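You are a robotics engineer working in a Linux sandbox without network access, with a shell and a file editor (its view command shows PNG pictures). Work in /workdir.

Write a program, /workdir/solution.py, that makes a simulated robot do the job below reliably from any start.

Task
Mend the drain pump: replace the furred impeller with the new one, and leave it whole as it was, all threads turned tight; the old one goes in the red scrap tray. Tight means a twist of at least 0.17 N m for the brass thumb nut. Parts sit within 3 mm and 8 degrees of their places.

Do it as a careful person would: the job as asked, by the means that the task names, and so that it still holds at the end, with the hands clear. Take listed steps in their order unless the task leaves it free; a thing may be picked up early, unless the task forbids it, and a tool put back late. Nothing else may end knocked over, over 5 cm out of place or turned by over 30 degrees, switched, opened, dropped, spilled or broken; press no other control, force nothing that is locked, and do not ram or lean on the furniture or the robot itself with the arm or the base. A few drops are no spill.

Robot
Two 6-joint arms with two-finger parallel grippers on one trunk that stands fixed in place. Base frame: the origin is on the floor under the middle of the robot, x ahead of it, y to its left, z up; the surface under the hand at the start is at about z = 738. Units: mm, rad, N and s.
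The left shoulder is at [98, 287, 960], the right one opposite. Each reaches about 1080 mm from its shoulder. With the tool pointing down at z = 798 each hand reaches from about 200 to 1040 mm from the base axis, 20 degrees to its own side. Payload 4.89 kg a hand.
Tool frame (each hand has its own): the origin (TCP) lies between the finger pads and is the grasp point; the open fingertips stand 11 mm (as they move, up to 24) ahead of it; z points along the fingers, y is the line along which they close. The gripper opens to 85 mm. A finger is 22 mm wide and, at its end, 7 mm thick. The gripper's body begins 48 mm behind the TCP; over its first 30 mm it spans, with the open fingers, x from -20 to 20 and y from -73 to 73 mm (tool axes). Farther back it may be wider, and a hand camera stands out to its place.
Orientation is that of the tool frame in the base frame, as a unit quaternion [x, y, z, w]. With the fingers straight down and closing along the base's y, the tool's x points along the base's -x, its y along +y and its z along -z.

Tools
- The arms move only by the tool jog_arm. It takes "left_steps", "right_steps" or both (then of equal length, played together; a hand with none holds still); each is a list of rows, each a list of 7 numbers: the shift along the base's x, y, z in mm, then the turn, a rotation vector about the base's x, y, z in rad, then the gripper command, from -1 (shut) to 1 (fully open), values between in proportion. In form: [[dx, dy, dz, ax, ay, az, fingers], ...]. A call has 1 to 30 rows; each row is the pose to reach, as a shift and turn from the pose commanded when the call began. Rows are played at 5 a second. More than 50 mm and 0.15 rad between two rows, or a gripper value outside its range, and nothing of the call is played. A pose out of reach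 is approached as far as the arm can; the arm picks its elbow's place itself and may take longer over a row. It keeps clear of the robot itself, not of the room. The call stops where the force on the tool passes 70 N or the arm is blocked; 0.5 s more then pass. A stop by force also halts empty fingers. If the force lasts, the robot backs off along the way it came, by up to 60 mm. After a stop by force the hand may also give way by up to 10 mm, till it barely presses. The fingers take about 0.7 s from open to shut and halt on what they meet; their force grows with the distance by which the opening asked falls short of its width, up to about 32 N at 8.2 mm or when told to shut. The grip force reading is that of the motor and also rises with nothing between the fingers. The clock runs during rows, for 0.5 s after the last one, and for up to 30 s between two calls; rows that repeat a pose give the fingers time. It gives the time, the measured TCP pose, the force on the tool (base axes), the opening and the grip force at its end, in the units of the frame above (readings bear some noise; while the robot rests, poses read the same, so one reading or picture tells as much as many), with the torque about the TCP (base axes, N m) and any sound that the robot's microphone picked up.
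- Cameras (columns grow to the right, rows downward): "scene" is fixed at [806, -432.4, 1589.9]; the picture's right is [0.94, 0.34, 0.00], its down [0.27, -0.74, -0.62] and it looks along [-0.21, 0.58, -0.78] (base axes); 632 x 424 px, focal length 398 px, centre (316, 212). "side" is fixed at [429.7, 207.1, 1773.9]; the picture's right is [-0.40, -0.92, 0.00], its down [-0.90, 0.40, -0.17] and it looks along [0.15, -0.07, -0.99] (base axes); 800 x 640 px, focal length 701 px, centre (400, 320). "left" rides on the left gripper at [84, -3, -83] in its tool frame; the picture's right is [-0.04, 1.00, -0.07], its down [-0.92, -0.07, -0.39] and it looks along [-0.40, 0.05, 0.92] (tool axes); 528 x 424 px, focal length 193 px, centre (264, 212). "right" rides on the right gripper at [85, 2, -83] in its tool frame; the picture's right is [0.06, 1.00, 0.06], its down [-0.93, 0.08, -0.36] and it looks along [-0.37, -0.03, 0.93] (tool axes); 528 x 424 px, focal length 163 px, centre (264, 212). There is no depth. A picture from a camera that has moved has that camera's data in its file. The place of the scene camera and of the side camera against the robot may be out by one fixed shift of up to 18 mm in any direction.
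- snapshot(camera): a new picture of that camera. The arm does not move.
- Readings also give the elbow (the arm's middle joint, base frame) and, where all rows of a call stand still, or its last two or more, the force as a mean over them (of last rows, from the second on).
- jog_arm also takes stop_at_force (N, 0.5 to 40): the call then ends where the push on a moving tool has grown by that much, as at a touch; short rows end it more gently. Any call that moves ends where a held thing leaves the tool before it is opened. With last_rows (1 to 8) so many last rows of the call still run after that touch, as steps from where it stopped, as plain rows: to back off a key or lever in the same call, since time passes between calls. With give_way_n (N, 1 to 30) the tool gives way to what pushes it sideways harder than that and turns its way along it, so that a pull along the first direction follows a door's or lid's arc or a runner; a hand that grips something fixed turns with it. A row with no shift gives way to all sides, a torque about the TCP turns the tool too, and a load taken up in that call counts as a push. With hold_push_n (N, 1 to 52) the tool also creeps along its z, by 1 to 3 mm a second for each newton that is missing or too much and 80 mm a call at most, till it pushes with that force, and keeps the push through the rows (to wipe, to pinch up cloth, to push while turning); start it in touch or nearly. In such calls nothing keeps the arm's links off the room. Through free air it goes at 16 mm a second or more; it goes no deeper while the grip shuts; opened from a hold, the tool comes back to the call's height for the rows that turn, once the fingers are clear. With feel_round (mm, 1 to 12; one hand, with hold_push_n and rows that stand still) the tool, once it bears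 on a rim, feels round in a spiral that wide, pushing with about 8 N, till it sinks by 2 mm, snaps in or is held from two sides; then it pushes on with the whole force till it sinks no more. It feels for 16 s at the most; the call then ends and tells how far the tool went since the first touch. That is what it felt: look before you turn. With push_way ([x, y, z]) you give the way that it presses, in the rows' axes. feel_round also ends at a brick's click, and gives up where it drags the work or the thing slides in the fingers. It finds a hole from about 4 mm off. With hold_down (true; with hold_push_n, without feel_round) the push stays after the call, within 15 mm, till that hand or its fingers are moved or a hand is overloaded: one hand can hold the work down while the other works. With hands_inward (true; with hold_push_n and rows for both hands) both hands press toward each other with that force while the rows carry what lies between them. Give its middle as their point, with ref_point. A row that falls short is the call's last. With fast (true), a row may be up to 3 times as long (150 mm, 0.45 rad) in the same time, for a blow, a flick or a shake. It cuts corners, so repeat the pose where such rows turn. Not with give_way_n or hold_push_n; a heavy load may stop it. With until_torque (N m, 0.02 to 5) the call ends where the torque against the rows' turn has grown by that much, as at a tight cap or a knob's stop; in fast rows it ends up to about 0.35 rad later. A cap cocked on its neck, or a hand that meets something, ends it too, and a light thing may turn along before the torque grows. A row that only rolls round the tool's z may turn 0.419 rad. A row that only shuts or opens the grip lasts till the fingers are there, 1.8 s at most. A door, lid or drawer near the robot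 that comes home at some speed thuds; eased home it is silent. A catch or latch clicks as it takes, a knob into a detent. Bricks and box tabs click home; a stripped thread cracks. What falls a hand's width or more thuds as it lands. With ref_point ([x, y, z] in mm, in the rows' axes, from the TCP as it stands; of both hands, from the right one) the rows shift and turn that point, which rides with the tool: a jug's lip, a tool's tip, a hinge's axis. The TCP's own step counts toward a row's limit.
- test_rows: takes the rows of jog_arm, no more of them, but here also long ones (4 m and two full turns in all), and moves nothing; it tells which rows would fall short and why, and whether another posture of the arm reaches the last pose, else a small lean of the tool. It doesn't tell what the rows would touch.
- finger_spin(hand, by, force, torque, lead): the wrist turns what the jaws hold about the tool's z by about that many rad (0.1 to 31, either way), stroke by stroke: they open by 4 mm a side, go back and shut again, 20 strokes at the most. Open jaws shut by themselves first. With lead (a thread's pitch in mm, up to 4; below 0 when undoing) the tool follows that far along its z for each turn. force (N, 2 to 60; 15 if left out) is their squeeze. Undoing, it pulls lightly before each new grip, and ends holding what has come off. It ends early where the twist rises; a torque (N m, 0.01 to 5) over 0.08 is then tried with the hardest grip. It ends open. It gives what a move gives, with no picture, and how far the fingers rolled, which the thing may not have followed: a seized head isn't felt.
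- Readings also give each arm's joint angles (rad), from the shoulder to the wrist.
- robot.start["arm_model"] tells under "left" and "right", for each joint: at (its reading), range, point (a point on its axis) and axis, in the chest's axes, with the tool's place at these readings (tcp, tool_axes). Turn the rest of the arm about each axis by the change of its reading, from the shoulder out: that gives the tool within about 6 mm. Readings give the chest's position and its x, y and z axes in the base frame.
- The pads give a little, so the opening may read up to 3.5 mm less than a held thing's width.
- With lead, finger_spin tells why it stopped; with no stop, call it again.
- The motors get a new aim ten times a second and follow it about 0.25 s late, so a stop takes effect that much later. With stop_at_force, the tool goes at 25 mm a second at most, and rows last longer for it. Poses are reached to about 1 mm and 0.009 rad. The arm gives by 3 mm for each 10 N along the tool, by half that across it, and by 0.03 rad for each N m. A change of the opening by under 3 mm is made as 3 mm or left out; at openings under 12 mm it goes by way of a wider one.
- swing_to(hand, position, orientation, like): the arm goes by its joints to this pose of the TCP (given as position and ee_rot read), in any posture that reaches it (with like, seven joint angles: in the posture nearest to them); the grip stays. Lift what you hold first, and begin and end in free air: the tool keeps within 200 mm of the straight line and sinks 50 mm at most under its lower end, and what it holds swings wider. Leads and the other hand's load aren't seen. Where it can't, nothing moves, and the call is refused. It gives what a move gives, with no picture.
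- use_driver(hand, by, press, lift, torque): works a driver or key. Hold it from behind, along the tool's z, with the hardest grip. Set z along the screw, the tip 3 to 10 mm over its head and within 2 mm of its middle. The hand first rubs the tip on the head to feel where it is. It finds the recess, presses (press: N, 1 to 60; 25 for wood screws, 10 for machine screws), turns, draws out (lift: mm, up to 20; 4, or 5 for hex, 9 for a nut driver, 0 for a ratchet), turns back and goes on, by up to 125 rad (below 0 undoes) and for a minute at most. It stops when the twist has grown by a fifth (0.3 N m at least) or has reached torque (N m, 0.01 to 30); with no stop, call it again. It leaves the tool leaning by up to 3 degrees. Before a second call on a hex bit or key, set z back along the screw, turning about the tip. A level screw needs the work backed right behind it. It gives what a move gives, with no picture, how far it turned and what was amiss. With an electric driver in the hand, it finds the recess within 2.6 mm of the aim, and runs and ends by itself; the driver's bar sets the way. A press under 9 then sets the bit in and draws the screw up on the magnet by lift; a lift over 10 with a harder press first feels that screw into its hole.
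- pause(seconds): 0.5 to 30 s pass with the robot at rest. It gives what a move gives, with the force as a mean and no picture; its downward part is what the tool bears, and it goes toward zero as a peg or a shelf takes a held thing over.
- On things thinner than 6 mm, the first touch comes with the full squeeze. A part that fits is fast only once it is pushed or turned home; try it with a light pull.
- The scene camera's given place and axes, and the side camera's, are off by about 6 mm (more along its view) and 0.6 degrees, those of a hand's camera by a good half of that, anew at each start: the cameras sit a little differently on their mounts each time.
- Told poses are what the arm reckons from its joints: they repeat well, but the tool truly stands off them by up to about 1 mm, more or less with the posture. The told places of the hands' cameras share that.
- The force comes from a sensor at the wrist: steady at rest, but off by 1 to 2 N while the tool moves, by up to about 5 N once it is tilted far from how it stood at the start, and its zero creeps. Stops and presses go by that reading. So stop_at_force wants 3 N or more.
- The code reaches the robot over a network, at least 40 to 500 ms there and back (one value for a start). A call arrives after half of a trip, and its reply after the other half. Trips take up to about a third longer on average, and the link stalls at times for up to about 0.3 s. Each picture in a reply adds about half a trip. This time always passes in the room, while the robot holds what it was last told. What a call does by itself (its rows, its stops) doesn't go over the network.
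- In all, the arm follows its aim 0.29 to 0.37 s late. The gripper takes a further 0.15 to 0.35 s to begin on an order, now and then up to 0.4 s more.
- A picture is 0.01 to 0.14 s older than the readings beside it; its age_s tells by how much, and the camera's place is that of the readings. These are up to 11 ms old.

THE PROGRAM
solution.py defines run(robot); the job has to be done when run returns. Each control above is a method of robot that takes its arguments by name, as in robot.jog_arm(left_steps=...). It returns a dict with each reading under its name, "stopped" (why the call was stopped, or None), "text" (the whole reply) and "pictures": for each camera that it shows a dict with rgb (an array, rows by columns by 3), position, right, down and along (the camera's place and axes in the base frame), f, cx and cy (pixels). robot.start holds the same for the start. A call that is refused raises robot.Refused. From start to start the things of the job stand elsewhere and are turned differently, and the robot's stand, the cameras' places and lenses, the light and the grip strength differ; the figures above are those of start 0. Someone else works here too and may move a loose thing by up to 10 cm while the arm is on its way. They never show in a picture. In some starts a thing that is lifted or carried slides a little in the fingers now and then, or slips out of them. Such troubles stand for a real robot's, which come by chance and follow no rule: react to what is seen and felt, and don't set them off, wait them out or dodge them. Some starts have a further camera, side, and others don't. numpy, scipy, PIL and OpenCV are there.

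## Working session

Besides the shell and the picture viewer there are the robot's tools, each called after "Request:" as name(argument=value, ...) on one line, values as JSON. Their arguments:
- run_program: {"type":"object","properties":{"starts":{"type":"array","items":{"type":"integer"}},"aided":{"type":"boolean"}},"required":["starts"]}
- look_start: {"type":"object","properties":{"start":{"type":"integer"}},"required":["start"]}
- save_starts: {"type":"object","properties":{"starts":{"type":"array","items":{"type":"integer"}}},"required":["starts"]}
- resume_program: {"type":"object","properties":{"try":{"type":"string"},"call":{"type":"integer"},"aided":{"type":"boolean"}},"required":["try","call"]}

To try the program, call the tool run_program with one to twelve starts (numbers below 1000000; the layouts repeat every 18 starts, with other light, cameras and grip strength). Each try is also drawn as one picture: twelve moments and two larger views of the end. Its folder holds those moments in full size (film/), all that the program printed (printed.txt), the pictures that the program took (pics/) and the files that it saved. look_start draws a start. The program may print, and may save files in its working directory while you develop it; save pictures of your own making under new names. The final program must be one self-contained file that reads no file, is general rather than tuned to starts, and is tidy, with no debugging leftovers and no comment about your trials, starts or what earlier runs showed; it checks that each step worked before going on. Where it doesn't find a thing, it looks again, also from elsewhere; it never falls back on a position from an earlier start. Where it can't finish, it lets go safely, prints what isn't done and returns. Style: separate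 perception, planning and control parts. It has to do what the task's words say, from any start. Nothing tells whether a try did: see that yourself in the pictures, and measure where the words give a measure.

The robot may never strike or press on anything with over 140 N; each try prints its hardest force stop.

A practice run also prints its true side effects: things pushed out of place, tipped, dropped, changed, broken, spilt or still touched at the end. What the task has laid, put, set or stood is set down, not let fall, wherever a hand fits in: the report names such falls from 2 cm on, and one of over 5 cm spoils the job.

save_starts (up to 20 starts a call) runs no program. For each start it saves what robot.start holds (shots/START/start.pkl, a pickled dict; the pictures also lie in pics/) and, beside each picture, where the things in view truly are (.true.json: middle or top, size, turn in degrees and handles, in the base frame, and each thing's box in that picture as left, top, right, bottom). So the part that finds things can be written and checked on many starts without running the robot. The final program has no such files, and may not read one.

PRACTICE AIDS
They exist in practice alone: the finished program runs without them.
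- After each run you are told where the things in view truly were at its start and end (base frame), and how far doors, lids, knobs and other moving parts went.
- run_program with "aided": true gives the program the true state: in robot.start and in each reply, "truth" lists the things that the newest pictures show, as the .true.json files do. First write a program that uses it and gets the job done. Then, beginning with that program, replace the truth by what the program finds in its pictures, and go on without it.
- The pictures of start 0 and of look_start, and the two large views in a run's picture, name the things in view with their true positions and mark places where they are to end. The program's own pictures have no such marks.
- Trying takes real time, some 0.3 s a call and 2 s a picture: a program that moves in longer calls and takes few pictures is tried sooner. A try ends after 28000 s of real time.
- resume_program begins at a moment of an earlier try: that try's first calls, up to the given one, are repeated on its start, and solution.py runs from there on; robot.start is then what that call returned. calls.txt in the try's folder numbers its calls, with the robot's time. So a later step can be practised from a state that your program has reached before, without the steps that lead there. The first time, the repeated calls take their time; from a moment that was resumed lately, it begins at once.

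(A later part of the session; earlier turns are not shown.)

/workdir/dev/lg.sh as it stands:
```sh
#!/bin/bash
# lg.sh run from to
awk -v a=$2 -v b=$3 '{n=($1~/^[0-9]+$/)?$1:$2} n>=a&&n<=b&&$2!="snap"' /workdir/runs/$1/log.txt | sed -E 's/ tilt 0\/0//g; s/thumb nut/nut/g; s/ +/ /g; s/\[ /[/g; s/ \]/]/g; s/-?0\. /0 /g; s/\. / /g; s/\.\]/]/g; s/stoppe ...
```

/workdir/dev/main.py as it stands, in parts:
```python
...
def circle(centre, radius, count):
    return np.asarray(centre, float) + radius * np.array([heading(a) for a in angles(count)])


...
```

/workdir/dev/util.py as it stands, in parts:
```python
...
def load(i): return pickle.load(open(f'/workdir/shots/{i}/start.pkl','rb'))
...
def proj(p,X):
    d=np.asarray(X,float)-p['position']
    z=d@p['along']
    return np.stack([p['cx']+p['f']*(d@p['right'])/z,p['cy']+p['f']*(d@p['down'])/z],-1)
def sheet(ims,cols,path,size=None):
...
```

```bash
cd /workdir/dev; tail -c +29001 src/f_job.py; cat debug.py resume.py mk.sh ed.py vis.py util.py
```

```text
# ---------------------------------------------------------------- development wrapper
import pickle, time, traceback
np.set_printoptions(suppress=True, precision=1, linewidth=200)
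_LOG = open('log.txt', 'w'); _S = dict(n=0, pics=0, truth=[], job=None, clock=0)
_NAMES = {'pump': 'pump motor', 'housing': 'pump housing', 'thumb nut': 'brass thumb nut', 'scrap tray': 'red scrap tray'}
def _log(*a): _LOG.write(' '.join(map(str, a)) + '\n'); _LOG.flush()
def print(*a): _log('PRINT', _S['n'], *a)
def _true(t, pose=None):
    pose = pose or t.pose
    c = [x for x in _S['truth'] if x['name'] == _NAMES.get(t.name, t.name)]
    if not c or pose is None: return f'{t.name} {None if pose is None else (pose.p, round(np.degrees(pose.yaw)), round(np.degrees(pose.tilt)))}'
    g = min(c, key=lambda x: length(np.array(x['centre']) - t.at(pose).middle)); C = t.at(pose).corners
    mid = (C.min(0) + C.max(0)) / 2 if pose.tilt > .1 else pose.p
    d = np.array([*(mid[:2] - g['centre'][:2]), C[:, 2].min() - g['foot_top_z'][0]])
    return f"{t.name} {pose.p} err {d} yaw {np.degrees(wrap(pose.yaw - np.radians(g['yaw']), t.shape.period or 1e-6)):.1f} tilt {np.degrees(pose.tilt):.0f}/{g['tilt']}"
class _Robot:
    def __init__(s, r): s.r = r; s.start = r.start; s.Refused = r.Refused
    def __getattr__(s, name):
        def call(**k):
            rep = getattr(s.r, name)(**k); _S['n'] += 1; _S['clock'] = rep.get('clock', _S['clock'])
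            if name == 'snapshot':
                t = rep.get('truth') or []; _S['truth'] = t['things'] if isinstance(t, dict) else t
                j = _S['job']; p = dict(rep['pictures'][k['camera']]); p['rgb'] = cv2.imencode('.png', p['rgb'])[1]
                a = [x for x in (j.hand, j.helper) if x.side == k['camera']]
                if a: p.update(tp=a[0].pose.p, tR=a[0].pose.R @ TURNED_OVER, opening=a[0].opening, err=a[0].camera_error.copy())
                p.update(truth=_S['truth'], things=[(t.name, t.pose.p, t.pose.R, t.size, t in j.scene.fitted, t is j.scene.held) for t in j.scene.others()])
                pickle.dump(p, open(f"v_{_S['n']:04d}.pkl", 'wb')); _log(' ', _S['n'], 'snap', k['camera'])
            else:
                h = 'left' if 'left_steps' in k or k.get('hand') == 'left' else 'right'; rows = k.get(h + '_steps', [[0] * 7])
                txt = [l[:160] for l in rep['text'].split('\n') if not l.startswith(('left', 'right', 'chest', 'clock', 'truth'))]
                _log(' ', _S['n'], f"t{rep['clock']:.0f}", h[0], len(rows), np.array(rows[-1]), *[f'{a}={b:.2g}' for a, b in k.items() if isinstance(b, (int, float))], '->', np.array(rep[h + '_position']), f"w{rep[h + '_joint angles'][6]:.2f}", 'F', np.array(rep[h + '_contact_force']), 'T', rep[h + '_torque'][2], 'o', rep[h + '_opening'], 'g', rep[h + '_finger_force'], 'H%.0f' % rep[('right' if h == 'left' else 'left') + '_contact_force'][2], *txt)
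            return rep
        return call
def _wrap(cls, name, after):
    f = getattr(cls, name)
    def g(self, *a, **k):
        t0 = time.process_time(); r = f(self, *a, **k); _log('SEE', _S['n'], name, f"{time.process_time() - t0:.1f}s", after(self, r, *a)); return r
    setattr(cls, name, g)
_ag = lambda s, t, v: '%.2f' % agreement(t, v, s.others(t, s.held))[0] if t.pose is not None else '-'
_pump = lambda s, r, v, *a: f'{r} ' + ' | '.join(_ag(s, t, v) + ' ' + _true(t) for t in [s.motor, *s.outer_parts()])
_wrap(Scene, 'sight_pump', lambda s, r, v, *a: f'{r} {_true(s.motor)}')
_wrap(Scene, 'calibrate', lambda s, r, v: _pump(s, r, v) + f' k {s.motor.size:.4f} {v[0].error[:3]} {1000 * v[0].error[3:]}')
_wrap(Scene, 'track_pump', _pump)
_wrap(Scene, 'find', lambda s, r, t, v, *a: f'{r} {_ag(s, t, v)} {_true(t)}')
_wrap(Scene, 'confirm', lambda s, r, t, v, *a: f'{r} {_ag(s, t, v[-1:])} {_true(t)}')
_wrap(Scene, 'see_held', lambda s, r, v, *a: f'believed {_true(s.held)} | seen ' + ('None' if r is None else f'{agreement(s.held.at(r), [v])[0]:.2f} {_true(s.held, r)} inhand {(v.gripper.pose.inverse() @ r).p}'))
_attempt = Repair.attempt
def _att(self, action, *a):
    _log('STEP', _S['n'], f"t{_S['clock']:.0f}", action.__name__); return _attempt(self, action, *a)
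Repair.attempt = _att
def run(robot):
    import builtins
    _S['job'] = job = Repair(_Robot(robot))
    try: job.run()
    except Exception: _log('PRINT CRASH', traceback.format_exc())
    builtins.print(''.join(l[6:130].rstrip() + '\n' for l in open('log.txt') if l.startswith('PRINT'))[-700:])


def restore(robot, run, n, fitted=None, steadying=False):
    import glob
    s0 = pickle.load(open('/workdir/shots/0/start.pkl', 'rb'))
    robot.start.setdefault('arm_model', s0['arm_model'])
    _S['job'] = job = Repair(_Robot(robot)); _S['n'] = n
    fs = [f for f in sorted(glob.glob(f'/workdir/runs/{run}/v_*.pkl')) if int(f[-8:-4]) > n]
    p = next(q for q in (pickle.load(open(f, 'rb')) for f in fs) if 'err' in q)
    sc = job.scene; job.hand.camera_error[:] = p['err']; sc.fitted = []
    pool = [sc.motor, sc.tray, *sc.seats]
    for name, P, R, k, fit_, held in p['things']:
        t = next(x for x in pool if x.name == name); pool.remove(t)
        t.pose, t.size = Pose(P, R), k
        if fit_: sc.fitted.append(t)
    sc.resize(sc.motor.size)
    for a in (job.hand, job.helper): a.ask_opening(a.opening)
    job.steadying = bool(job.helper.pose.tilt > 0.3)
    return job
def guarded(f):
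    def run(robot):
        import builtins
        try: f(robot)
        except Exception: _log('PRINT CRASH', traceback.format_exc()); builtins.print(traceback.format_exc())
        builtins.print(''.join(l[6:200].rstrip() + '\n' for l in open('log.txt') if l.startswith('PRINT'))[-2500:])
    return run
def probe(job, nut):
    hand = job.hand
    top = nut.point(NUT_TOP * UP) + fingertip_reach(0) * UP
    job.travel(hand.reach.over(top + 9 * UP), opening=0)
    hand.feel(-14 * UP, step=0.7, force=5); z = hand.pose.p[2]
    hand.go(hand.aim.shifted(20 * UP))
    return round(float(z - fingertip_reach(0) - NUT_TOP * nut.size), 2)
def probe_ear(job, i):
    hand, h = job.hand, job.scene.housing
    top = h.point(HOUSING_TOP * UP) + fingertip_reach(0) * UP
    job.travel(hand.reach.over(top + 9 * UP), opening=19 * h.size)
    hand.feel(-14 * UP, step=0.7, force=5); z = hand.pose.p[2]
    hand.go(hand.aim.shifted(20 * UP))
    return round(z - fingertip_reach(0), 2)
def curve(job, nut, by, step, limit):
    hand = job.hand; out = []
    job.reach_for(nut, hand.reach.over(nut.pose.p + Hold(nut).grasp(0).p, 2.8), job.pump_views)
    for w in np.arange(2.8 - step, 2.79 - by, -step):
        hand.roll_to(w); out.append(round(100 * hand.twist))
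        if hand.twist > limit: break
    job.release()
    return out
def truths():
    return [(x['name'][-7:], x['foot_top_z'][0], x['tilt']) for x in _S['truth'] if 'nut' in x['name'] or 'housing' in x['name']]
#!/bin/bash
cd /workdir/dev && cat src/*.py > main.py && python3 -m pyflakes main.py 2>/dev/null; cat main.py debug.py $1 > ../solution.py && (cd /tmp && python3 -c "import runpy;runpy.run_path('/workdir/solution.py')") && wc -l main.py
import glob
def sub(old,new,count=1):
    hits=[f for f in glob.glob('/workdir/dev/src/*.py') if old in open(f).read()]
    assert len(hits)==1,(old[:60],hits)
    s=open(hits[0]).read();assert count==0 or s.count(old)==count,(old[:60],s.count(old))
    open(hits[0],'w').write(s.replace(old,new))
def block(start,end,new):
    hits=[f for f in glob.glob('/workdir/dev/src/*.py') if start in open(f).read()]
    assert len(hits)==1,(start,hits)
    s=open(hits[0]).read();i=s.index(start);j=s.index(end,i+len(start)) if end else len(s)
    open(hits[0],'w').write(s[:i]+new+s[j:])
import glob,sys
from util import *
def build():
    src=''.join(open(f).read() for f in sorted(glob.glob('/workdir/dev/src/*.py')))
    open('/workdir/dev/main.py','w').write(src)
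build()
import main as M
np.set_printoptions(suppress=True,precision=2,linewidth=160)
def mkview(p,err):
    v=M.View(p,M.Thing('g',M.gripper_shape(float(p['opening'])),M.Pose(p['tp'],p['tR']@np.diag([-1.,1,-1]))),err) if 'tp' in p else M.View(p)
    v.rgb=p['rgb'];return v
def overlay(v,things,X,w,n=500,grip=False):
    u=v.project(np.array(X,float));d=v.camera.inverse().apply(X)[2];k=n/(2*w*v.focal/d)
    A=np.array([[k,0,n/2-k*(u[0]-.5)],[0,k,n/2-k*(u[1]-.5)]]);im=cv2.warpAffine(v.rgb,A,(n,n),flags=cv2.INTER_CUBIC)
    if grip:
        g=np.stack(np.meshgrid(np.arange(0,n,6),np.arange(0,n,6)),-1).reshape(-1,2);px=(g-n/2)/k+u
        P=v.camera.apply(np.column_stack([(px-v.centre)/v.focal,np.ones(len(px))])*300)
        for q in g[v.gripper.hides(P,v.camera.p)]: im[q[1],q[0]]=(0,255,255)
    for t in things:
        _,P,N=v.edges_of(t,things)
        for q in (v.project(P)-u)*k+n/2: cv2.circle(im,(int(q[0]*16),int(q[1]*16)),18,(0,255,0),-1,cv2.LINE_AA,4)
    return im
def truepose(t,addyaw=0):
    return M.Pose([*t['centre'][:2],t['foot_top_z'][0]],M.turn(np.radians(t['yaw']+addyaw)*M.UP))
SH={'pump':M.MOTOR,'housing':M.HOUSING,'thumb nut':M.NUT,'furred impeller':M.OLD_IMPELLER,'new impeller':M.NEW_IMPELLER,'scrap tray':M.TRAY}
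def shot(run,n):
    p=pickle.load(open(f'/workdir/runs/{run}/v_{n:04d}.pkl','rb'));p['rgb']=cv2.imdecode(p['rgb'],1)
    v=mkview(p,p.get('err'));v.p=p;v.things=[]
    for name,P,R,k,fitted,held in p['things']:
        t=M.Thing(name,SH[name],M.Pose(P,R),k);t.fitted=fitted;t.held=held;v.things.append(t)
    return v
def shots(run,a=0,b=9999): return [n for n in sorted(int(f[-8:-4]) for f in glob.glob(f'/workdir/runs/{run}/v_[0-9]*.pkl')) if a<=n<=b]
def named(v,n): return [t for t in v.things if t.name==n]
import pickle,json,glob,numpy as np,cv2
def load(i): return pickle.load(open(f'/workdir/shots/{i}/start.pkl','rb'))
def truth(i):
    seen={}
    for f in glob.glob(f'/workdir/shots/{i}/pics/*.true.json'):
        for t in json.load(open(f))['things']:
            t={k:v for k,v in t.items() if k!='box'}
            seen[json.dumps(t)]=t
    out={}
    for t in seen.values(): out.setdefault(t['name'],[]).append(t)
    return out
def proj(p,X):
    d=np.asarray(X,float)-p['position']
    z=d@p['along']
    return np.stack([p['cx']+p['f']*(d@p['right'])/z,p['cy']+p['f']*(d@p['down'])/z],-1)
def sheet(ims,cols,path,size=None):
    if size: ims=[cv2.resize(i,size,interpolation=cv2.INTER_AREA if i.shape[1]>size[0] else cv2.INTER_CUBIC) for i in ims]
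    h=max(i.shape[0] for i in ims);w=max(i.shape[1] for i in ims)
    rows=-(-len(ims)//cols)
    S=np.zeros((rows*h,cols*w,3),np.uint8)
    for k,i in enumerate(ims):
        if i.ndim==2:i=np.dstack([i]*3)
        S[k//cols*h:k//cols*h+i.shape[0],k%cols*w:k%cols*w+i.shape[1]]=i
    cv2.imwrite(path,S[...,::-1])
def loadpic(path):
    p=json.load(open(path[:-4]+'.json'))
    for k in('position','right','down','along'):p[k]=np.array(p[k])
    p['rgb']=cv2.imread(path)[...,::-1].copy()
    return p
def crop(p,X,w=30,n=400,im=None):
    u,v=proj(p,X);d=(np.array(X)-p['position'])@p['along'];k=n/(2*w*p['f']/d)
    M=np.array([[k,0,n/2-k*u],[0,k,n/2-k*v]]);return cv2.warpAffine(p['rgb'] if im is None else im,M,(n,n),flags=cv2.INTER_CUBIC)
def views(run,tag):
    return [pickle.load(open(f,'rb')) for f in sorted(glob.glob(f'/workdir/runs/{run}/v_*_{tag}.pkl'))]
def tr(p,name): 
    t=p['truth'];t=t['things'] if isinstance(t,dict) else t
    return [x for x in t if x['name']==name]
def ortho(p,c,yaw,z,half,res):
    n=int(2*half/res);g=(np.arange(n)-n/2)*res
    x,y=np.meshgrid(g,-g);cs,sn=np.cos(yaw),np.sin(yaw)
    X=np.dstack([c[0]+cs*x-sn*y,c[1]+sn*x+cs*y,0*x+z]);uv=(proj(p,X)-0.5).astype(np.float32)
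    return cv2.remap(p['rgb'],uv[...,0],uv[...,1],cv2.INTER_CUBIC)
```

```bash
cd /workdir; ls runs | tail -40; ls runs/019_start5 | grep -v '^v_' ; grep -E '^(STEP|PRINT)' runs/019_start5/log.txt | cut -c1-140
```

```text
011_start12
011_start13
011_start15
011_start17
011_start2
011_start4
011_start5
011_start7
011_start9
012_start0
013_start0
013_start1
013_start10
013_start12
013_start13
013_start15
013_start17
013_start2
013_start4
013_start5
013_start7
013_start9
014_start1
015_start0
015_start10
015_start2
015_start4
015_start6
015_start9
016_start4
017_start4
018_start4
019_start10
019_start11
019_start16
019_start3
019_start5
019_start7
019_start8
019_start9
calls.txt
film
film.png
log.txt
pics
printed.txt
solution.py
STEP 0 t0 survey
STEP 13 t30 touch_pump
STEP 25 t51 locate
STEP 33 t64 locate
STEP 41 t78 draw_pump_in
STEP 41 t78 remove_nut
STEP 104 t224 remove_nut
PRINT 154 setback: the thumb nut slipped out of the fingers
STEP 185 t404 remove_nut
PRINT 241 setback: the thumb nut slipped out of the fingers
STEP 299 t641 remove_housing
STEP 323 t687 scrap_old
STEP 361 t764 fit_new
STEP 417 t865 fit_housing
STEP 452 t930 start_nut
PRINT 488 setback: the thumb nut has slid in the fingers
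PRINT 508 setback: the thumb nut slipped out of the fingers
PRINT 538 setback: the thumb nut slipped out of the fingers
STEP 587 t1181 start_nut
STEP 619 t1237 start_nut
PRINT 654 setback: the thumb nut has slid in the fingers
PRINT 688 setback: the thumb nut is no longer where it was seen
PRINT 716 setback: the thumb nut is no longer where it was seen
PRINT 744 setback: the thumb nut is no longer where it was seen
PRINT 768 setback: the thumb nut is no longer where it was seen
STEP 773 t1545 withdraw
PRINT 774 not done: start thumb nut 3; screw down thumb nut 1; screw down thumb nut 2; screw down thumb nut 3; tighten the thumb nuts; put t
```

View /workdir/start0/pics/000_scene.png

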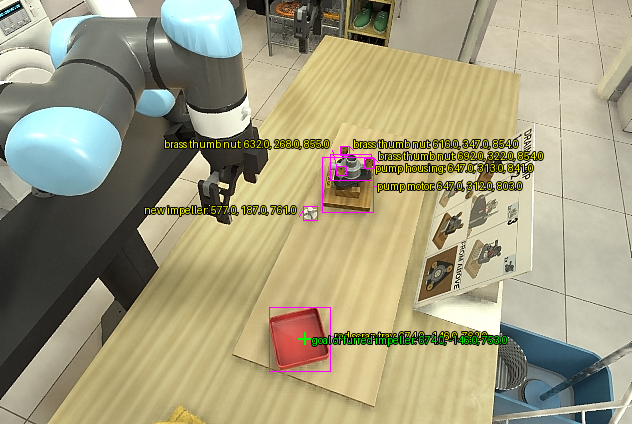

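```bash
cd /workdir/dev; for r in "143 155" "230 242" "480 509" "530 539" "645 656"; do ./lg.sh 019_start5 $r 190; echo ----; done
```

```text
 143 t318 l 1 [0 0 0 0 0 0 -0.2] -> [684.5 127.5 884.5] w2.81 F [-0.9 0.3 -0.6] T -0.03 o 32.4 g 0.0 H14
 144 t322 l 17 [0 0 -2.5 0 0 -5.6 -0.2] -> [685.4 127.4 883.9] w-2.80 F [-1 1.6 0] T -0.01 o 32.4 g 0.0 H14
 145 t323 l 1 [0 0 0 0 0 0 -1] -> [685.1 127.4 884.1] w-2.80 F [-0.7 1.5 0.1] T 0.01 o 22.7 g 37.4 H14
 146 t327 l 14 [0 0 0.7 0 0 5.6 -1] -> [685.1 127.4 884.6] w2.81 F [0.6 0.9 2.7] T -0.04 o 22.3 g 37.2 H14
 147 t329 l 4 [0 0 2.5 0 0 0 -1] -> [685.1 127.4 884.6] w2.80 F [2.1 0.4 -4.1] T 0.0 o 22.3 g 36.9 H15
 148 t330 l 1 [0 0 0 0 0 0 -0.2] -> [684.8 127.3 884.9] w2.80 F [-0.7 0.9 0.3] T -0.02 o 32.4 g 0.1 H14
 149 t335 l 17 [0 0 -2.5 0 0 -5.6 -0.2] -> [685 127.9 884.4] w-2.80 F [-1 0.7 0.2] T -0.02 o 32.4 g 0.0 H14
 150 t337 l 1 [0 0 0 0 0 0 -1] -> [684.6 127.3 883.9] w-2.80 F [-0.7 -1.9 0.1] T 0.0 o 23.0 g 36.5 H14
 151 t340 l 14 [0 0 0.7 0 0 5.6 -1] -> [684.8 127.7 884.6] w2.81 F [-2.5 1 -0.4] T -0.03 o 22.3 g 36.6 H14
 152 t342 l 4 [0 0 2.5 0 0 0 -1] -> [684.4 127.5 887] w2.81 F [-0.9 0.7 -0.7] T 0.0 o 22.3 g 36.9 H15
 153 t344 l 4 [0 0 2.5 0 0 0 -1] -> [685.1 127.5 889.2] w2.81 F [-1.1 0.9 -1.1] T -0.02 o 22.3 g 36.8 H14
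 154 t345 l 5 [0 0 12 0 0 0 -1] -> [684.7 127.4 902.1] w2.81 F [-1.2 1.5 -0.6] T -0.02 o 0.0 g 29.6 H14 STOP 5 the held thing left the tool
PRINT 154 setback: the nut slipped out of the fingers
 155 t347 l 1 [0 0 0 0 0 0 -0.8] -> [684.4 127.4 902.3] w2.81 F [-1.2 1.3 -0.6] T 0.0 o 10.1 g 0.1 H14
----
 230 t512 l 14 [0 0 0.7 0 0 5.6 -1] -> [692.2 44.4 885.1] w2.81 F [0 2.7 2.5] T -0.03 o 22.3 g 36.9 H15
 231 t514 l 4 [0 0 2.5 0 0 0 -1] -> [692.2 44.4 885.1] w2.80 F [1.8 0.4 -4] T 0.0 o 22.3 g 36.7 H14
 232 t516 l 1 [0 0 0 0 0 0 -0.2] -> [691.9 44.4 885.4] w2.80 F [-0.4 1 0.4] T -0.02 o 32.4 g 0.1 H14
 233 t520 l 17 [0 0 -2.5 0 0 -5.6 -0.2] -> [692.1 43.9 884.8] w-2.80 F [-1.4 1.1 -0.3] T 0.0 o 32.4 g 0.0 H15
 234 t522 l 1 [0 0 0 0 0 0 -1] -> [692 44.1 885.2] w-2.80 F [-1.2 2.4 0] T -0.02 o 22.3 g 37.1 H15
 235 t526 l 14 [0 0 0.7 0 0 5.6 -1] -> [691.8 44.7 885.4] w2.80 F [-1 1.5 2.3] T -0.02 o 22.3 g 36.5 H14
 236 t527 l 4 [0 0 2.5 0 0 0 -1] -> [692 44.3 887.7] w2.80 F [-1.5 1.1 -1] T -0.02 o 22.3 g 36.7 H14
 237 t529 l 4 [0 0 2.5 0 0 0 -1] -> [692.4 44.2 889.6] w2.80 F [-1.8 0.9 -0.7] T 0.0 o 22.3 g 36.5 H14
 238 t531 l 5 [0 0 12 0 0 0 -1] -> [692.2 44.2 901.9] w2.80 F [-0.6 0.7 -0.7] T -0.02 o 22.3 g 37.0 H14
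SEE 239 see_held 0.0s believed nut [692.6 43.9 868.9] err [-0.4 -0.1 0.9] yaw 0.0 | seen 0.70 nut [691.8 44.8 865.9] err [-1.2 0.8 -2.4] yaw 0.0 tilt 2/0 inhand [0.5 -0.1 -36]
 240 t533 l 2 [0 0 16.9 0 0 0 -1] -> [691.9 44 919.1] w2.80 F [-1 1.6 -0.2] T -0.01 o 22.3 g 36.9 H15
 241 t536 l 14 [-9.5 233.7 0 0 0 -1.5 -1] -> [682.3 277.8 919.5] w1.00 F [-0.9 1.3 -0.7] T 0.01 o 0.0 g 29.9 H15 heard: thud STOP 14 the held thing left the tool
PRINT 241 setback: the nut slipped out of the fingers
 242 t538 l 1 [0 0 0 0 0 0 -0.8] -> [682.2 277.7 919.6] w1.00 F [-1.3 1.4 -0.2] T -0.01 o 10.1 g 0.1 H14
----
 480 t979 l 4 [0 0 25 0 0 0 -1] -> [727.4 235.9 804.2] w0.07 F [-1 1.1 -1.2] T -0.02 o 22.3 g 36.9 H16
SEE 481 see_held 0.0s believed nut [728.1 235.9 770.9] err [-0.9 -0.1 -0.1] yaw -0.0 tilt 0/1 | seen 0.81 nut [728.6 235.9 770.6] err [-0.4 -0.1 -0.4] yaw -0.0 tilt 0/1 inhand [1.1 0 -33.6]
 482 t982 l 6 [0 0 111.4 0 0 0 -1] -> [727.4 235.6 916.2] w0.07 F [-1.4 1.4 -1.3] T -0.02 o 22.3 g 36.5 H16
 483 t984 l 7 [-14.7 -147.8 0 0 0 0.7 -1] -> [712.7 87.9 915.7] w1.00 F [-1.8 1.3 -1] T 0.0 o 22.3 g 37.4 H16
 485 t987 l 8 [0 0 0 0 0 -2 -1] -> [712.9 87.6 915.7] w-1.00 F [-2 1.3 -0.8] T -0.02 o 22.3 g 36.6 H15
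SEE 486 track_pump 0.3s True 0.70 pump [713.9 87.6 746.1] err [-0.1 -0.4 0.1] yaw -0.2 | 0.75 housing [713.8 88.1 815.3] err [-0.2 0.1 -0.9] yaw -0.6
 487 t992 l 16 [48.9 3.7 -10.9 0 0 3.8 -1] -> [762.1 91.4 904.6] w2.80 F [-1.7 1.2 -1.2] T -0.01 o 22.3 g 36.5 H16
SEE 488 see_held 0.0s believed nut [761.5 91.8 871.3] err [0.5 -1.2 0.3] yaw 0.0 tilt 0/1 | seen 0.68 nut [759.7 93.1 869.2] err [-1.3 0.1 -2.1] yaw 0.0 tilt 3/1 inhand [2.7 -0.1 -35.4]
PRINT 488 setback: the nut has slid in the fingers
 489 t994 r 6 [0 0 16.8 0 0 0 -1] -> [657.9 8.1 795.1] w-1.74 F [2.3 0.1 0.6] T 0.17 o 0.0 g 29.6 H-1
 490 t996 r 4 [-56.1 -39.7 58.1 0 0 0 -1] -> [602.3 -31.7 853] w-1.76 F [2.7 0 0.6] T 0.21 o 0.0 g 29.6 H-1
 491 t1002 r 26 [-112.2 -388.5 226.8 0.7 0.9 -2.3 -1] -> [489.7 -420.6 1079.7] w0.00 F [-0.2 0.8 0.4] T 0.05 o 0.0 g 29.9 H-1
 492 t1003 l 2 [0 0 13.3 0 0 0 -1] -> [761.9 91.5 918.1] w2.80 F [-1.2 1.2 -1.7] T -0.02 o 22.3 g 37.0 H0
 493 t1006 l 9 [-48.5 -3.7 0 0 0 -1.8 -1] -> [713.5 87.8 918.3] w1.00 F [-1.3 1.4 -1.1] T -0.02 o 22.3 g 36.1 H0
 495 t1009 l 8 [0 0 0 0 0 -2 -1] -> [714 87.8 917.7] w-1.00 F [-1.6 1.5 -1.8] T -0.02 o 22.3 g 36.9 H0
SEE 496 track_pump 0.3s True 0.76 pump [713.6 87.7 746.1] err [-0.4 -0.3 0.1] yaw -0.3 | 0.72 housing [713.5 88.1 815.3] err [-0.5 0.1 -0.8] yaw -0.7
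 497 t1016 r 26 [149.7 414.9 -265.6 -0.7 -0.9 2.3 -1] -> [639.8 -5.3 813.9] w-1.74 F [1.9 0.1 0.6] T 0.17 o 0.0 g 30.4 H-2
 498 t1018 r 7 [18.6 13.3 -24.3 0 0 0 -1] stop_at_force=8 -> [657.8 7.6 789.9] w-1.73 F [2.3 -0.1 1] T 0.21 o 0.0 g 29.2 H-1
 499 t1020 r 10 [0 0 -14 0 0 0 -1] stop_at_force=5 -> [658.4 7.4 784.9] w-1.73 F [2.5 0.4 1.4] T 0.19 o 0.0 g 29.5 H-1 STOP 7 the force on the tool changed by as much as was asked
 500 t1023 r 10 [0 0 0 0 0 0 -1] hold_push_n=15 hold_down=1 -> [658.2 7.3 784.8] w-1.73 F [1.1 -0.5 14.6] T 0.21 o 0.0 g 29.4 H-1
 501 t1025 l 2 [-0.3 0.1 0 0 0 0 -1] -> [713.8 87.8 917.8] w-1.00 F [-1.8 0.8 -1.3] T -0.01 o 22.3 g 36.9 H15
 503 t1028 l 8 [0 0 0 0 0 2 -1] -> [713.5 87.6 917.5] w0.99 F [-1.5 1.6 -1.4] T -0.01 o 22.3 g 36.3 H15
SEE 504 track_pump 0.3s True 0.70 pump [713.9 87.7 746.1] err [-0.1 -0.3 0.1] yaw -0.2 | 0.72 housing [713.7 88.2 815.7] err [-0.3 0.2 -0.4] yaw -0.6
SEE 505 see_held 0.0s believed nut [715.6 89.4 882.1] err [1.6 0.4 -2.3] yaw -0.0 tilt 3/1 | seen 0.80 nut [716.3 89.9 882.3] err [2.3 0.9 -2] yaw -0.0 tilt 3/1 inhand [3.5 -0.2 -35.2]
 506 t1031 l 7 [-29.7 190 -0.3 0 0 0.3 -1] -> [683.2 277.5 917.8] w1.00 F [-1.6 1.1 -1.2] T -0.01 o 22.3 g 37.2 H14
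 508 t1033 l 8 [0 0 0 0 0 -2 -1] -> [683.3 277.8 917.4] w-0.32 F [-1.8 0.6 -0.6] T -0.01 o 0.0 g 28.5 H15 heard: thud STOP 4 the held thing left the tool
PRINT 508 setback: the nut slipped out of the fingers
 509 t1034 l 1 [0 0 0 0 0 0 -0.8] -> [683 277.9 917.6] w-0.32 F [-2.1 0.7 -0.6] T -0.02 o 10.1 g 0.2 H15
----
 530 t1080 l 13 [-1.7 2.5 -102.4 0 0 -2.3 -0.2] -> [684.6 279.5 803.9] w-1.30 F [-1.8 1.2 -0.1] T 0.01 o 32.8 g 0.2 H15
SEE 531 confirm 0.0s True 0.88 nut [685.1 279 745.8] err [0.1 0 -0.2] yaw 0.0
 532 t1082 l 2 [0 0 -3.3 0 0 0 -0.2] -> [684.9 279.2 801.3] w-1.29 F [-2.4 0.8 -0.8] T 0.0 o 32.8 g 0.1 H15
 533 t1084 l 8 [0 0 -22 0 0 0 -0.2] stop_at_force=5 -> [685.2 279 778.7] w-1.29 F [-2.2 1.6 -0.8] T 0.0 o 32.8 g 0.1 H15
 534 t1085 l 2 [0 0 0 0 0 0 -0.2] -> [685.1 279 778.7] w-1.29 F [-1.9 2 -0.8] T 0.0 o 32.8 g 0.1 H15
 535 t1087 l 1 [0 0 0 0 0 0 -1] -> [684.9 279 779] w-1.29 F [-1.5 1.7 -0.5] T 0.0 o 22.3 g 36.5 H15
 536 t1088 l 4 [0 0 25 0 0 0 -1] -> [684.8 279.9 803.8] w-1.30 F [-1.3 0.7 -1.7] T 0.0 o 22.3 g 36.5 H15
SEE 537 see_held 0.0s believed nut [684.9 279.9 770.6] err [-0.1 -0.1 -0.4] yaw 0.0 tilt 0/1 | seen 0.75 nut [684.7 280 770.5] err [-0.3 0 -0.8] yaw 0.0 tilt 2/1 inhand [-0.1 -0.1 -33.3]
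 538 t1090 l 6 [0 0 111.9 0 0 0 -1] -> [684.5 279.6 900.6] w-1.30 F [-1.4 1.3 -0.3] T -0.02 o 0.0 g 30.1 H16 STOP 5 the held thing left the tool
PRINT 538 setback: the nut slipped out of the fingers
 539 t1092 l 1 [0 0 0 0 0 0 -0.8] -> [684.2 279.6 900.9] w-1.30 F [-1.7 1.5 -1] T -0.02 o 10.1 g 0.0 H15
----
 645 t1290 l 1 [0 0 0 0 0 0 -1] -> [405.1 264.2 765.5] w0.06 F [-3.2 0.5 0.7] T -0.02 o 24.8 g 36.5 H1
 646 t1292 l 4 [0 0 25 0 0 0 -1] -> [405 264.5 789.9] w0.06 F [-2.1 0.4 -0.9] T -0.03 o 24.8 g 36.7 H1
SEE 647 see_held 0.0s believed nut [415.3 263.9 758.8] err [-0.7 0.4 4.9] yaw -0.0 tilt 20/53 | seen 0.38 nut [415.5 263.9 759.2] err [-1.2 0.4 4.8] yaw -0.0 tilt 24/53 inhand [0.1 0 -32.5]
 648 t1294 l 7 [0 0 125.1 0 0 0 -1] -> [404.7 264.3 915.4] w0.06 F [-2.6 1.1 -1.1] T -0.06 o 24.8 g 37.0 H1
 649 t1298 l 12 [309.8 -176.7 0 -0.1 0.3 0.7 -1] -> [715.3 87.5 915] w1.00 F [-2.2 1 -1.1] T -0.01 o 13.3 g 37.3 H1
 651 t1301 l 8 [0 0 0 0 0 -2 -1] -> [715.2 87.1 915.3] w-1.00 F [-1.7 1.2 -1.2] T -0.02 o 13.3 g 36.7 H1
SEE 652 track_pump 0.4s True 0.75 pump [714.5 87.7 746.1] err [-0.5 -0.3 0.1] yaw -0.4 | 0.73 housing [714.4 88 815.4] err [-0.6 0 -0.8] yaw -0.9 | 0.81 nut [762.6 91.4 850.4] err [-0.4 -0.6
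 653 t1306 l 16 [-20.6 -43.4 -11.2 0 0 3.7 -1] -> [694.1 43.7 904.2] w2.80 F [-1.7 1.3 -0.7] T -0.01 o 13.0 g 36.4 H1
SEE 654 see_held 0.0s believed nut [694.1 43.6 871.5] err [1.1 -3.4 15.1] yaw -0.0 tilt 4/86 | seen None
PRINT 654 setback: the nut has slid in the fingers
 655 t1307 l 2 [0 0 11.2 0 0 0 -1] -> [694.1 43.8 915.6] w2.80 F [-2 0.7 -1] T -0.02 o 13.0 g 37.4 H0
 656 t1310 l 9 [20.8 43.4 0 0 0 -1.7 -1] -> [715.4 87.5 915.9] w1.00 F [-2.2 1.6 -0.9] T -0.01 o 13.0 g 36.6 H1
----
```

```bash
cd /workdir/runs; for r in 0*; do n=$(cat $r/log.txt $r/printed.txt $r/calls.txt 2>/dev/null | grep -c "left the tool"); c=$(wc -l < $r/calls.txt); echo -n "$r:$n/$c "; done; echo; grep -h see_held 019_start{5,9,10,8,16}/log.txt | sed -E 's/SEE ([0-9]+) see_held [0-9.]+s believed ([a-z ]+) \[[^]]*\] err (\[[^]]*\]) yaw ([-0-9.]+) tilt ([0-9/]+) \| seen ([0-9.]+) [a-z ]+ \[[^]]*\] err (\[[^]]*\]).*tilt ([0-9/]+).*/\1 \2 \3 \5 | \6 \7 \8/' | tr -s ' ' | cut -c1-100 | head -40
```

```text
002_start0:0/23 003_start0:0/35 005_start0:0/212 005_start2:0/207 005_start3:0/197 006_start0:0/237 007_start0:0/354 008_start0:0/399 009_start0:0/336 010_start0:0/452 011_start0:0/16 011_start1:0/16 011_start10:0/16 011_start12:0/16 011_start13:0/16 011_start15:0/16 011_start17:0/16 011_start2:0/16 011_start4:0/16 011_start5:0/16 011_start7:0/16 011_start9:0/16 012_start0:0/33 013_start0:0/111 013_start1:0/66 013_start10:0/69 013_start12:0/99 013_start13:0/66 013_start15:0/106 013_start17:0/66 013_start2:0/111 013_start4:0/16 013_start5:0/101 013_start7:0/106 013_start9:0/67 014_start1:0/652 015_start0:0/604 015_start10:0/587 015_start2:0/599 015_start4:0/741 015_start6:0/777 015_start9:0/384 016_start4:0/112 017_start4:0/852 018_start4:0/777 019_start10:1/771 019_start11:0/159 019_start16:0/567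 019_start3:0/159 019_start5:4/774 019_start7:0/74 019_start8:0/850 019_start9:1/898 
94 thumb nut [ 0.4 -0.7 -0.6] 0/0 | 0.66 [-0.4 -0. -2. ] 3/0
175 thumb nut [-0.1 -0.3 -0.2] 0/0 | 0.84 [ 0.1 -0.6 -0.3] 1/0
239 thumb nut [-0.4 -0.1 0.9] 0/0 | 0.70 [-1.2 0.8 -2.4] 2/0
262 thumb nut [-1.6 -1.7 0.8] 2/5 | 0.85 [ 0.2 -0.7 0.8] 3/5
289 thumb nut [ 0.1 -0.5 0.2] 0/0 | 0.84 [-0.2 -0.6 0.1] 2/0
313 housing [-0.7 -0.1 -0.2] 0/0 | 0.70 [-0.2 -0.7 -0.4] 1/0
343 furred impeller [ 0.1 -1. -0. ] 0/1 | 0.75 [0.5 0.2 0.5] 0/1
373 new impeller [-0.3 0.1 0.1] 0/0 | 0.57 [ 0.1 -0.2 0.1] 0/0
380 new impeller [-0.5 -0.5 0.5] 0/0 | 0.69 [-1.8 0.5 1.4] 0/0
429 housing [-0.3 -0.3 -0.6] 0/0 | 0.85 [ 0.4 -0.3 -1.1] 0/0
436 housing [-0.3 -0.1 -0.6] 0/0 | 0.74 [-0.3 -0.4 -0.6] 1/0
481 thumb nut [-0.9 -0.1 -0.1] 0/1 | 0.81 [-0.4 -0.1 -0.4] 0/1
488 thumb nut [ 0.5 -1.2 0.3] 0/1 | 0.68 [-1.3 0.1 -2.1] 3/1
505 thumb nut [ 1.6 0.4 -2.3] 3/1 | 0.80 [ 2.3 0.9 -2. ] 3/1
537 thumb nut [-0.1 -0.1 -0.4] 0/1 | 0.75 [-0.3 0. -0.8] 2/1
571 thumb nut [ 0. 0.3 -0.3] 0/0 | 0.84 [ 0.2 0.2 -0.3] 0/0
578 thumb nut [ 0.1 -0.6 -1. ] 0/1 | 0.67 [-0.5 0. -2.3] 2/1
603 thumb nut [ 0.3 -0.7 -5.3] 0/180 | 0.70 [ 0.6 -0.7 -5. ] 2/180
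610 thumb nut [-0.1 -0.2 -5.5] 0/180 | 0.55 [-0.9 0.5 -6.5] 1/180
647 thumb nut [-0.7 0.4 4.9] 20/53 | 0.38 [-1.2 0.4 4.8] 24/53
SEE 654 see_held 0.0s believed thumb nut [694.1 43.6 871.5] err [ 1.1 -3.4 15.1] yaw -0.0 tilt 4/86 
SEE 668 see_held 0.0s believed thumb nut [714.9 86.8 882.7] err [-3.1 -0.2 15.3] yaw 0.0 tilt 4/86 |
95 thumb nut [ 0.6 -0.3 -0.7] 0/0 | 0.70 [ 0.8 -0.4 -1.2] 3/0
161 thumb nut [-0.2 -0.3 -0.6] 0/0 | 0.63 [-0.5 -0. -1. ] 2/0
217 thumb nut [ 0.2 -0.6 -0.5] 0/0 | 0.59 [ 0.1 -0.4 -0.7] 2/0
241 housing [-0.8 -0.5 -0.3] 0/0 | 0.77 [ 0.1 -0.6 -1.6] 1/0
311 furred impeller [ 0.8 0.6 -0.5] 0/1 | 0.69 [ 0.8 0.4 -0.4] 1/1
341 new impeller [4. 0.9 3. ] 28/29 | 0.63 [4.5 1.1 3.3] 29/29
348 new impeller [-0.6 -0.3 -0.8] 1/0 | 0.50 [-1.5 0.5 0.4] 1/0
388 housing [ 0. -0.5 -1.4] 0/0 | 0.83 [ 0.3 -0.7 -1.6] 0/0
395 housing [ 0.2 -0.6 -0.1] 0/1 | 0.77 [ 1.2 -0.7 -0.4] 2/1
436 thumb nut [-0.7 0.3 3.8] 0/1 | 0.82 [-1. 0.1 0.7] 0/1
459 thumb nut [-0.4 -0. -0.9] 0/0 | 0.76 [-0.8 0.1 -0.8] 1/0
466 thumb nut [ 0.1 -0.5 -0.8] 0/0 | 0.66 [-0.9 -0. -2. ] 2/0
483 thumb nut [ 0.8 1.1 -1.9] 2/0 | 0.68 [ 0.7 1. -1.9] 1/0
505 thumb nut [ 0.3 -0.4 0.1] 0/0 | 0.76 [-0.2 -0.3 0.1] 0/0
512 thumb nut [-1. -0.7 -0.7] 0/0 | 0.67 [-0.7 -0.7 -1.2] 2/0
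534 thumb nut [-0.1 0.1 -1. ] 0/0 | 0.71 [-0.2 0.2 -1.5] 2/0
541 thumb nut [ 0.4 -0.1 -0.6] 0/0 | 0.57 [ 0.5 -0.2 -0.8] 2/0
562 thumb nut [-0.6 0.1 0.3] 0/0 | 0.83 [-0.7 0.2 0.1] 1/0
```

```bash
cd /workdir/runs; grep -B4 -A4 "left the tool" 019_start9/log.txt 019_start10/log.txt -h | cut -c1-200; grep -E '^(PRINT)' 019_start{9,10,8,16}/log.txt | cut -c1-140; cd ../dev; ./lg.sh 019_start9 425 440 200
```

```text
  309 t686 l 8 [ 0.  0.  5.  0.  0.  0. -1.] -> [769.3 113.6 886.2] w-2.07 F [-0.2 -0.1 -0.5] T 0.02 o 12.7 g 73.9 H50 heard: pop
  310 t688 l 5 [ 0.  0. 15.  0.  0.  0. -1.] -> [769.5 114.3 901.4] w-2.07 F [ 0.6  0.7 -0.3] T 0.0 o 12.7 g 73.5 H50
  311 snap left
SEE 311 see_held 0.0s believed furred impeller [769.8 114.6 862.6] err [ 0.8  0.6 -0.5] yaw 2.2 tilt 0/1 | seen 0.69 furred impeller [769.8 114.4 863.1] err [ 0.8  0.4 -0.4] yaw 1.6 tilt 1/1 inhand [ 
  312 t691 r 10 [ 0.   0.  38.7  0.   0.   0.   0.2] -> [754.9  98.3 856.7] w-0.31 F [ 2.  -1.6  0.9] T 0.22 o 52.7 g 0.4 H-0 stopped in row 8 (right hand): the held thing left the tool; the commanded
  313 t692 r 4 [-45.1 -50.1  59.6   0.    0.    0.    0.2] -> [709.5  48.2 915.8] w-0.35 F [ 2.2 -1.6  0.8] T 0.24 o 52.4 g 0.0 H0
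  314 t697 r 20 [-219.9 -468.2  163.7   -0.2    0.9   -1.1    0.2] -> [ 489.9 -420.3 1079.9] w-0.00 F [0.3 0.1 0.4] T 0.01 o 52.4 g 0.0 H-0
  315 t700 l 3 [ 0.   0.  29.3  0.   0.   0.  -1. ] -> [769.6 114.5 930.6] w-2.07 F [ 0.1  0.3 -0.5] T -0.01 o 12.7 g 73.0 H1
  316 t702 l 8 [   5.2 -215.4    0.     0.     0.     0.8   -1. ] -> [ 774.8 -101.8  930.9] w-1.00 F [-0.4  0.6 -0.5] T 0.0 o 12.7 g 74.0 H0
--
  263 t557 l 8 [ 0.  0.  5.  0.  0.  0. -1.] -> [649.6  99.5 876.2] w-1.51 F [1.2 0.1 0.8] T -0.01 o 12.7 g 82.0 H48
  264 t560 l 5 [ 0.  0. 15.  0.  0.  0. -1.] -> [650.5  99.6 890.1] w-1.51 F [-0.9 -0.7 -0.5] T -0.02 o 12.7 g 82.1 H48
  265 snap left
SEE 265 see_held 0.0s believed furred impeller [650.5  99.8 850.5] err [ 0.5 -0.2 -0.5] yaw -2.9 tilt 0/0 | seen 0.68 furred impeller [650.8 100.5 850.5] err [ 0.8  0.5 -0.6] yaw -2.5 tilt 0/0 inhand 
  266 t562 r 10 [ 0.   0.  39.1  0.   0.   0.   0.2] -> [645.   78.4 855. ] w-0.81 F [-2.2  0.3 -1.2] T -0.21 o 51.2 g 0.1 H-0 stopped in row 7 (right hand): the held thing left the tool; the commande
  267 t564 r 4 [-16.3 -65.4  59.7   0.    0.    0.    0.2] -> [628.6  13.4 914.6] w-0.92 F [-1.9 -0.2 -1.6] T -0.14 o 51.2 g 0.1 H0
  268 t568 r 18 [-138.9 -432.9  165.3   -0.5    0.8   -1.5    0.2] -> [ 489.5 -419.4 1080.5] w0.00 F [ 0.1  0.4 -0.4] T -0.03 o 51.2 g 0.0 H-1
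  269 t570 l 3 [ 0.   0.  38.9  0.   0.   0.  -1. ] -> [651.  100.1 928.9] w-1.51 F [-0.1 -0.1 -0.2] T -0.01 o 12.7 g 82.4 H-0
  270 t574 l 11 [ -58.4 -332.7    0.     0.     0.     0.1   -1. ] -> [ 592.2 -233.6  928.8] w-1.00 F [-1.1 -0.1  0.4] T 0.0 o 12.7 g 83.1 H-0
019_start9/log.txt:PRINT 267 setback: the other hand did not meet the pump where it was seen
019_start9/log.txt:PRINT 285 setback: the other hand did not meet the pump where it was seen
019_start9/log.txt:PRINT 466 setback: the thumb nut has slid in the fingers
019_start9/log.txt:PRINT 898 done: new impeller fitted, pump closed and tight, old impeller in the tray
019_start10/log.txt:PRINT 241 setback: the other hand did not meet the pump where it was seen
019_start10/log.txt:PRINT 407 setback: the thumb nut is no longer where it was seen
019_start10/log.txt:PRINT 480 setback: the thumb nut has slid in the fingers
019_start10/log.txt:PRINT 771 done: new impeller fitted, pump closed and tight, old impeller in the tray
019_start8/log.txt:PRINT 230 setback: the other hand did not meet the pump where it was seen
019_start8/log.txt:PRINT 248 setback: the other hand did not meet the pump where it was seen
019_start8/log.txt:PRINT 430 setback: the thumb nut has slid in the fingers
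019_start8/log.txt:PRINT 850 done: new impeller fitted, pump closed and tight, old impeller in the tray
019_start16/log.txt:PRINT 236 setback: the other hand did not meet the pump where it was seen
019_start16/log.txt:PRINT 469 setback: the thumb nut is no longer where it was seen
019_start16/log.txt:PRINT 492 setback: the thumb nut is no longer where it was seen
019_start16/log.txt:PRINT 515 setback: the thumb nut is no longer where it was seen
019_start16/log.txt:PRINT 538 setback: the thumb nut is no longer where it was seen
019_start16/log.txt:PRINT 561 setback: the thumb nut is no longer where it was seen
019_start16/log.txt:PRINT 567 not done: screw down thumb nut 1; screw down thumb nut 2; screw down thumb nut 3; tighten the thumb nuts; put 
 425 t909 l 7 [-27.8 189.3 0 0 0 0.3 0.6] -> [742 303.7 915.4] w-1.00 F [-0.1 0.1 0.2] T 0.0 o 70.4 g 0.1 H14
 427 t912 l 8 [0 0 0 0 0 2 0.6] -> [741.7 303 914.8] w0.99 F [-0.1 1.1 0.5] T 0.01 o 70.4 g 0.2 H14
SEE 428 find 0.8s True 0.87 nut [743.5 303.5 757.1] err [-0.5 -0.5 -0.9] yaw 0.0
 429 t917 l 13 [1.7 -0.2 -100.4 0 0 -1 -0.2] -> [743.4 303.6 815] w-0.02 F [-0.2 0.4 0.6] T 0.01 o 32.5 g 0.1 H14
SEE 430 confirm 0.0s True 0.85 nut [743.6 303.7 757.4] err [-0.4 -0.3 -0.6] yaw -0.0
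 431 t919 l 2 [0 0.2 -2.7 0 0 0 -0.2] -> [744 303.5 811.8] w-0.02 F [-0.7 0.5 0.5] T 0.0 o 32.5 g 0.0 H15
 432 t921 l 8 [0 0 -22 0 0 0 -0.2] stop_at_force=5 -> [743.7 303 790.2] w-0.02 F [-0.6 0.4 0.2] T 0.01 o 32.5 g 0.0 H14
 433 t922 l 2 [0 0 0 0 0 0 -0.2] -> [743.7 303 790.3] w-0.02 F [-0.3 0.4 0.3] T 0.01 o 32.5 g 0.1 H14
 434 t924 l 1 [0 0 0 0 0 0 -1] -> [743.4 303 790.5] w-0.02 F [-0.7 0.3 0.1] T 0.01 o 23.2 g 73.9 H14
 435 t926 l 4 [0 0 25 0 0 0 -1] -> [743.2 304.2 814.9] w-0.02 F [0.3 0.6 -0.3] T 0.01 o 23.2 g 39.6 H15
SEE 436 see_held 0.0s believed nut [743.3 304.3 781.8] err [-0.7 0.3 3.8] yaw -0.0 tilt 0/1 | seen 0.82 nut [743 304.1 778.8] err [-1 0.1 0.7] yaw -0.0 tilt 0/1 inhand [-0.1 -0.2 -36.1]
 437 t928 l 6 [0 0 112.3 0 0 0 -1] -> [742.9 303.8 927.6] w-0.02 F [-0.3 0.3 -0.2] T -0.01 o 23.2 g 74.0 H14
 438 t931 l 9 [-3.9 0.6 0 0 0 -1 -1] -> [740 303.5 927.7] w-1.00 F [0.2 0.2 0.1] T -0.01 o 23.2 g 74.0 H14
 440 t934 l 8 [0 0 0 0 0 2 -1] -> [739.9 304.2 927.3] w0.99 F [0 0.7 0.4] T 0.0 o 22.9 g 73.3 H15
```

```bash
cd /workdir/dev; cat > t.py <<'E'
from vis import *
ims=[]
for i in range(18):
    s=load(i);p=s['pictures']['scene'];im=p['rgb'].copy()
    for z,c in((738,(255,0,0)),(1120,(0,255,0))):
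        u=proj(p,[380,-560,z]);cv2.circle(im,(int(u[0]),int(u[1])),6,c,-1)
    ims.append(im)
sheet(ims,5,'a.png',(380,255))
E
python3 t.py
```

```text
(no output)
```

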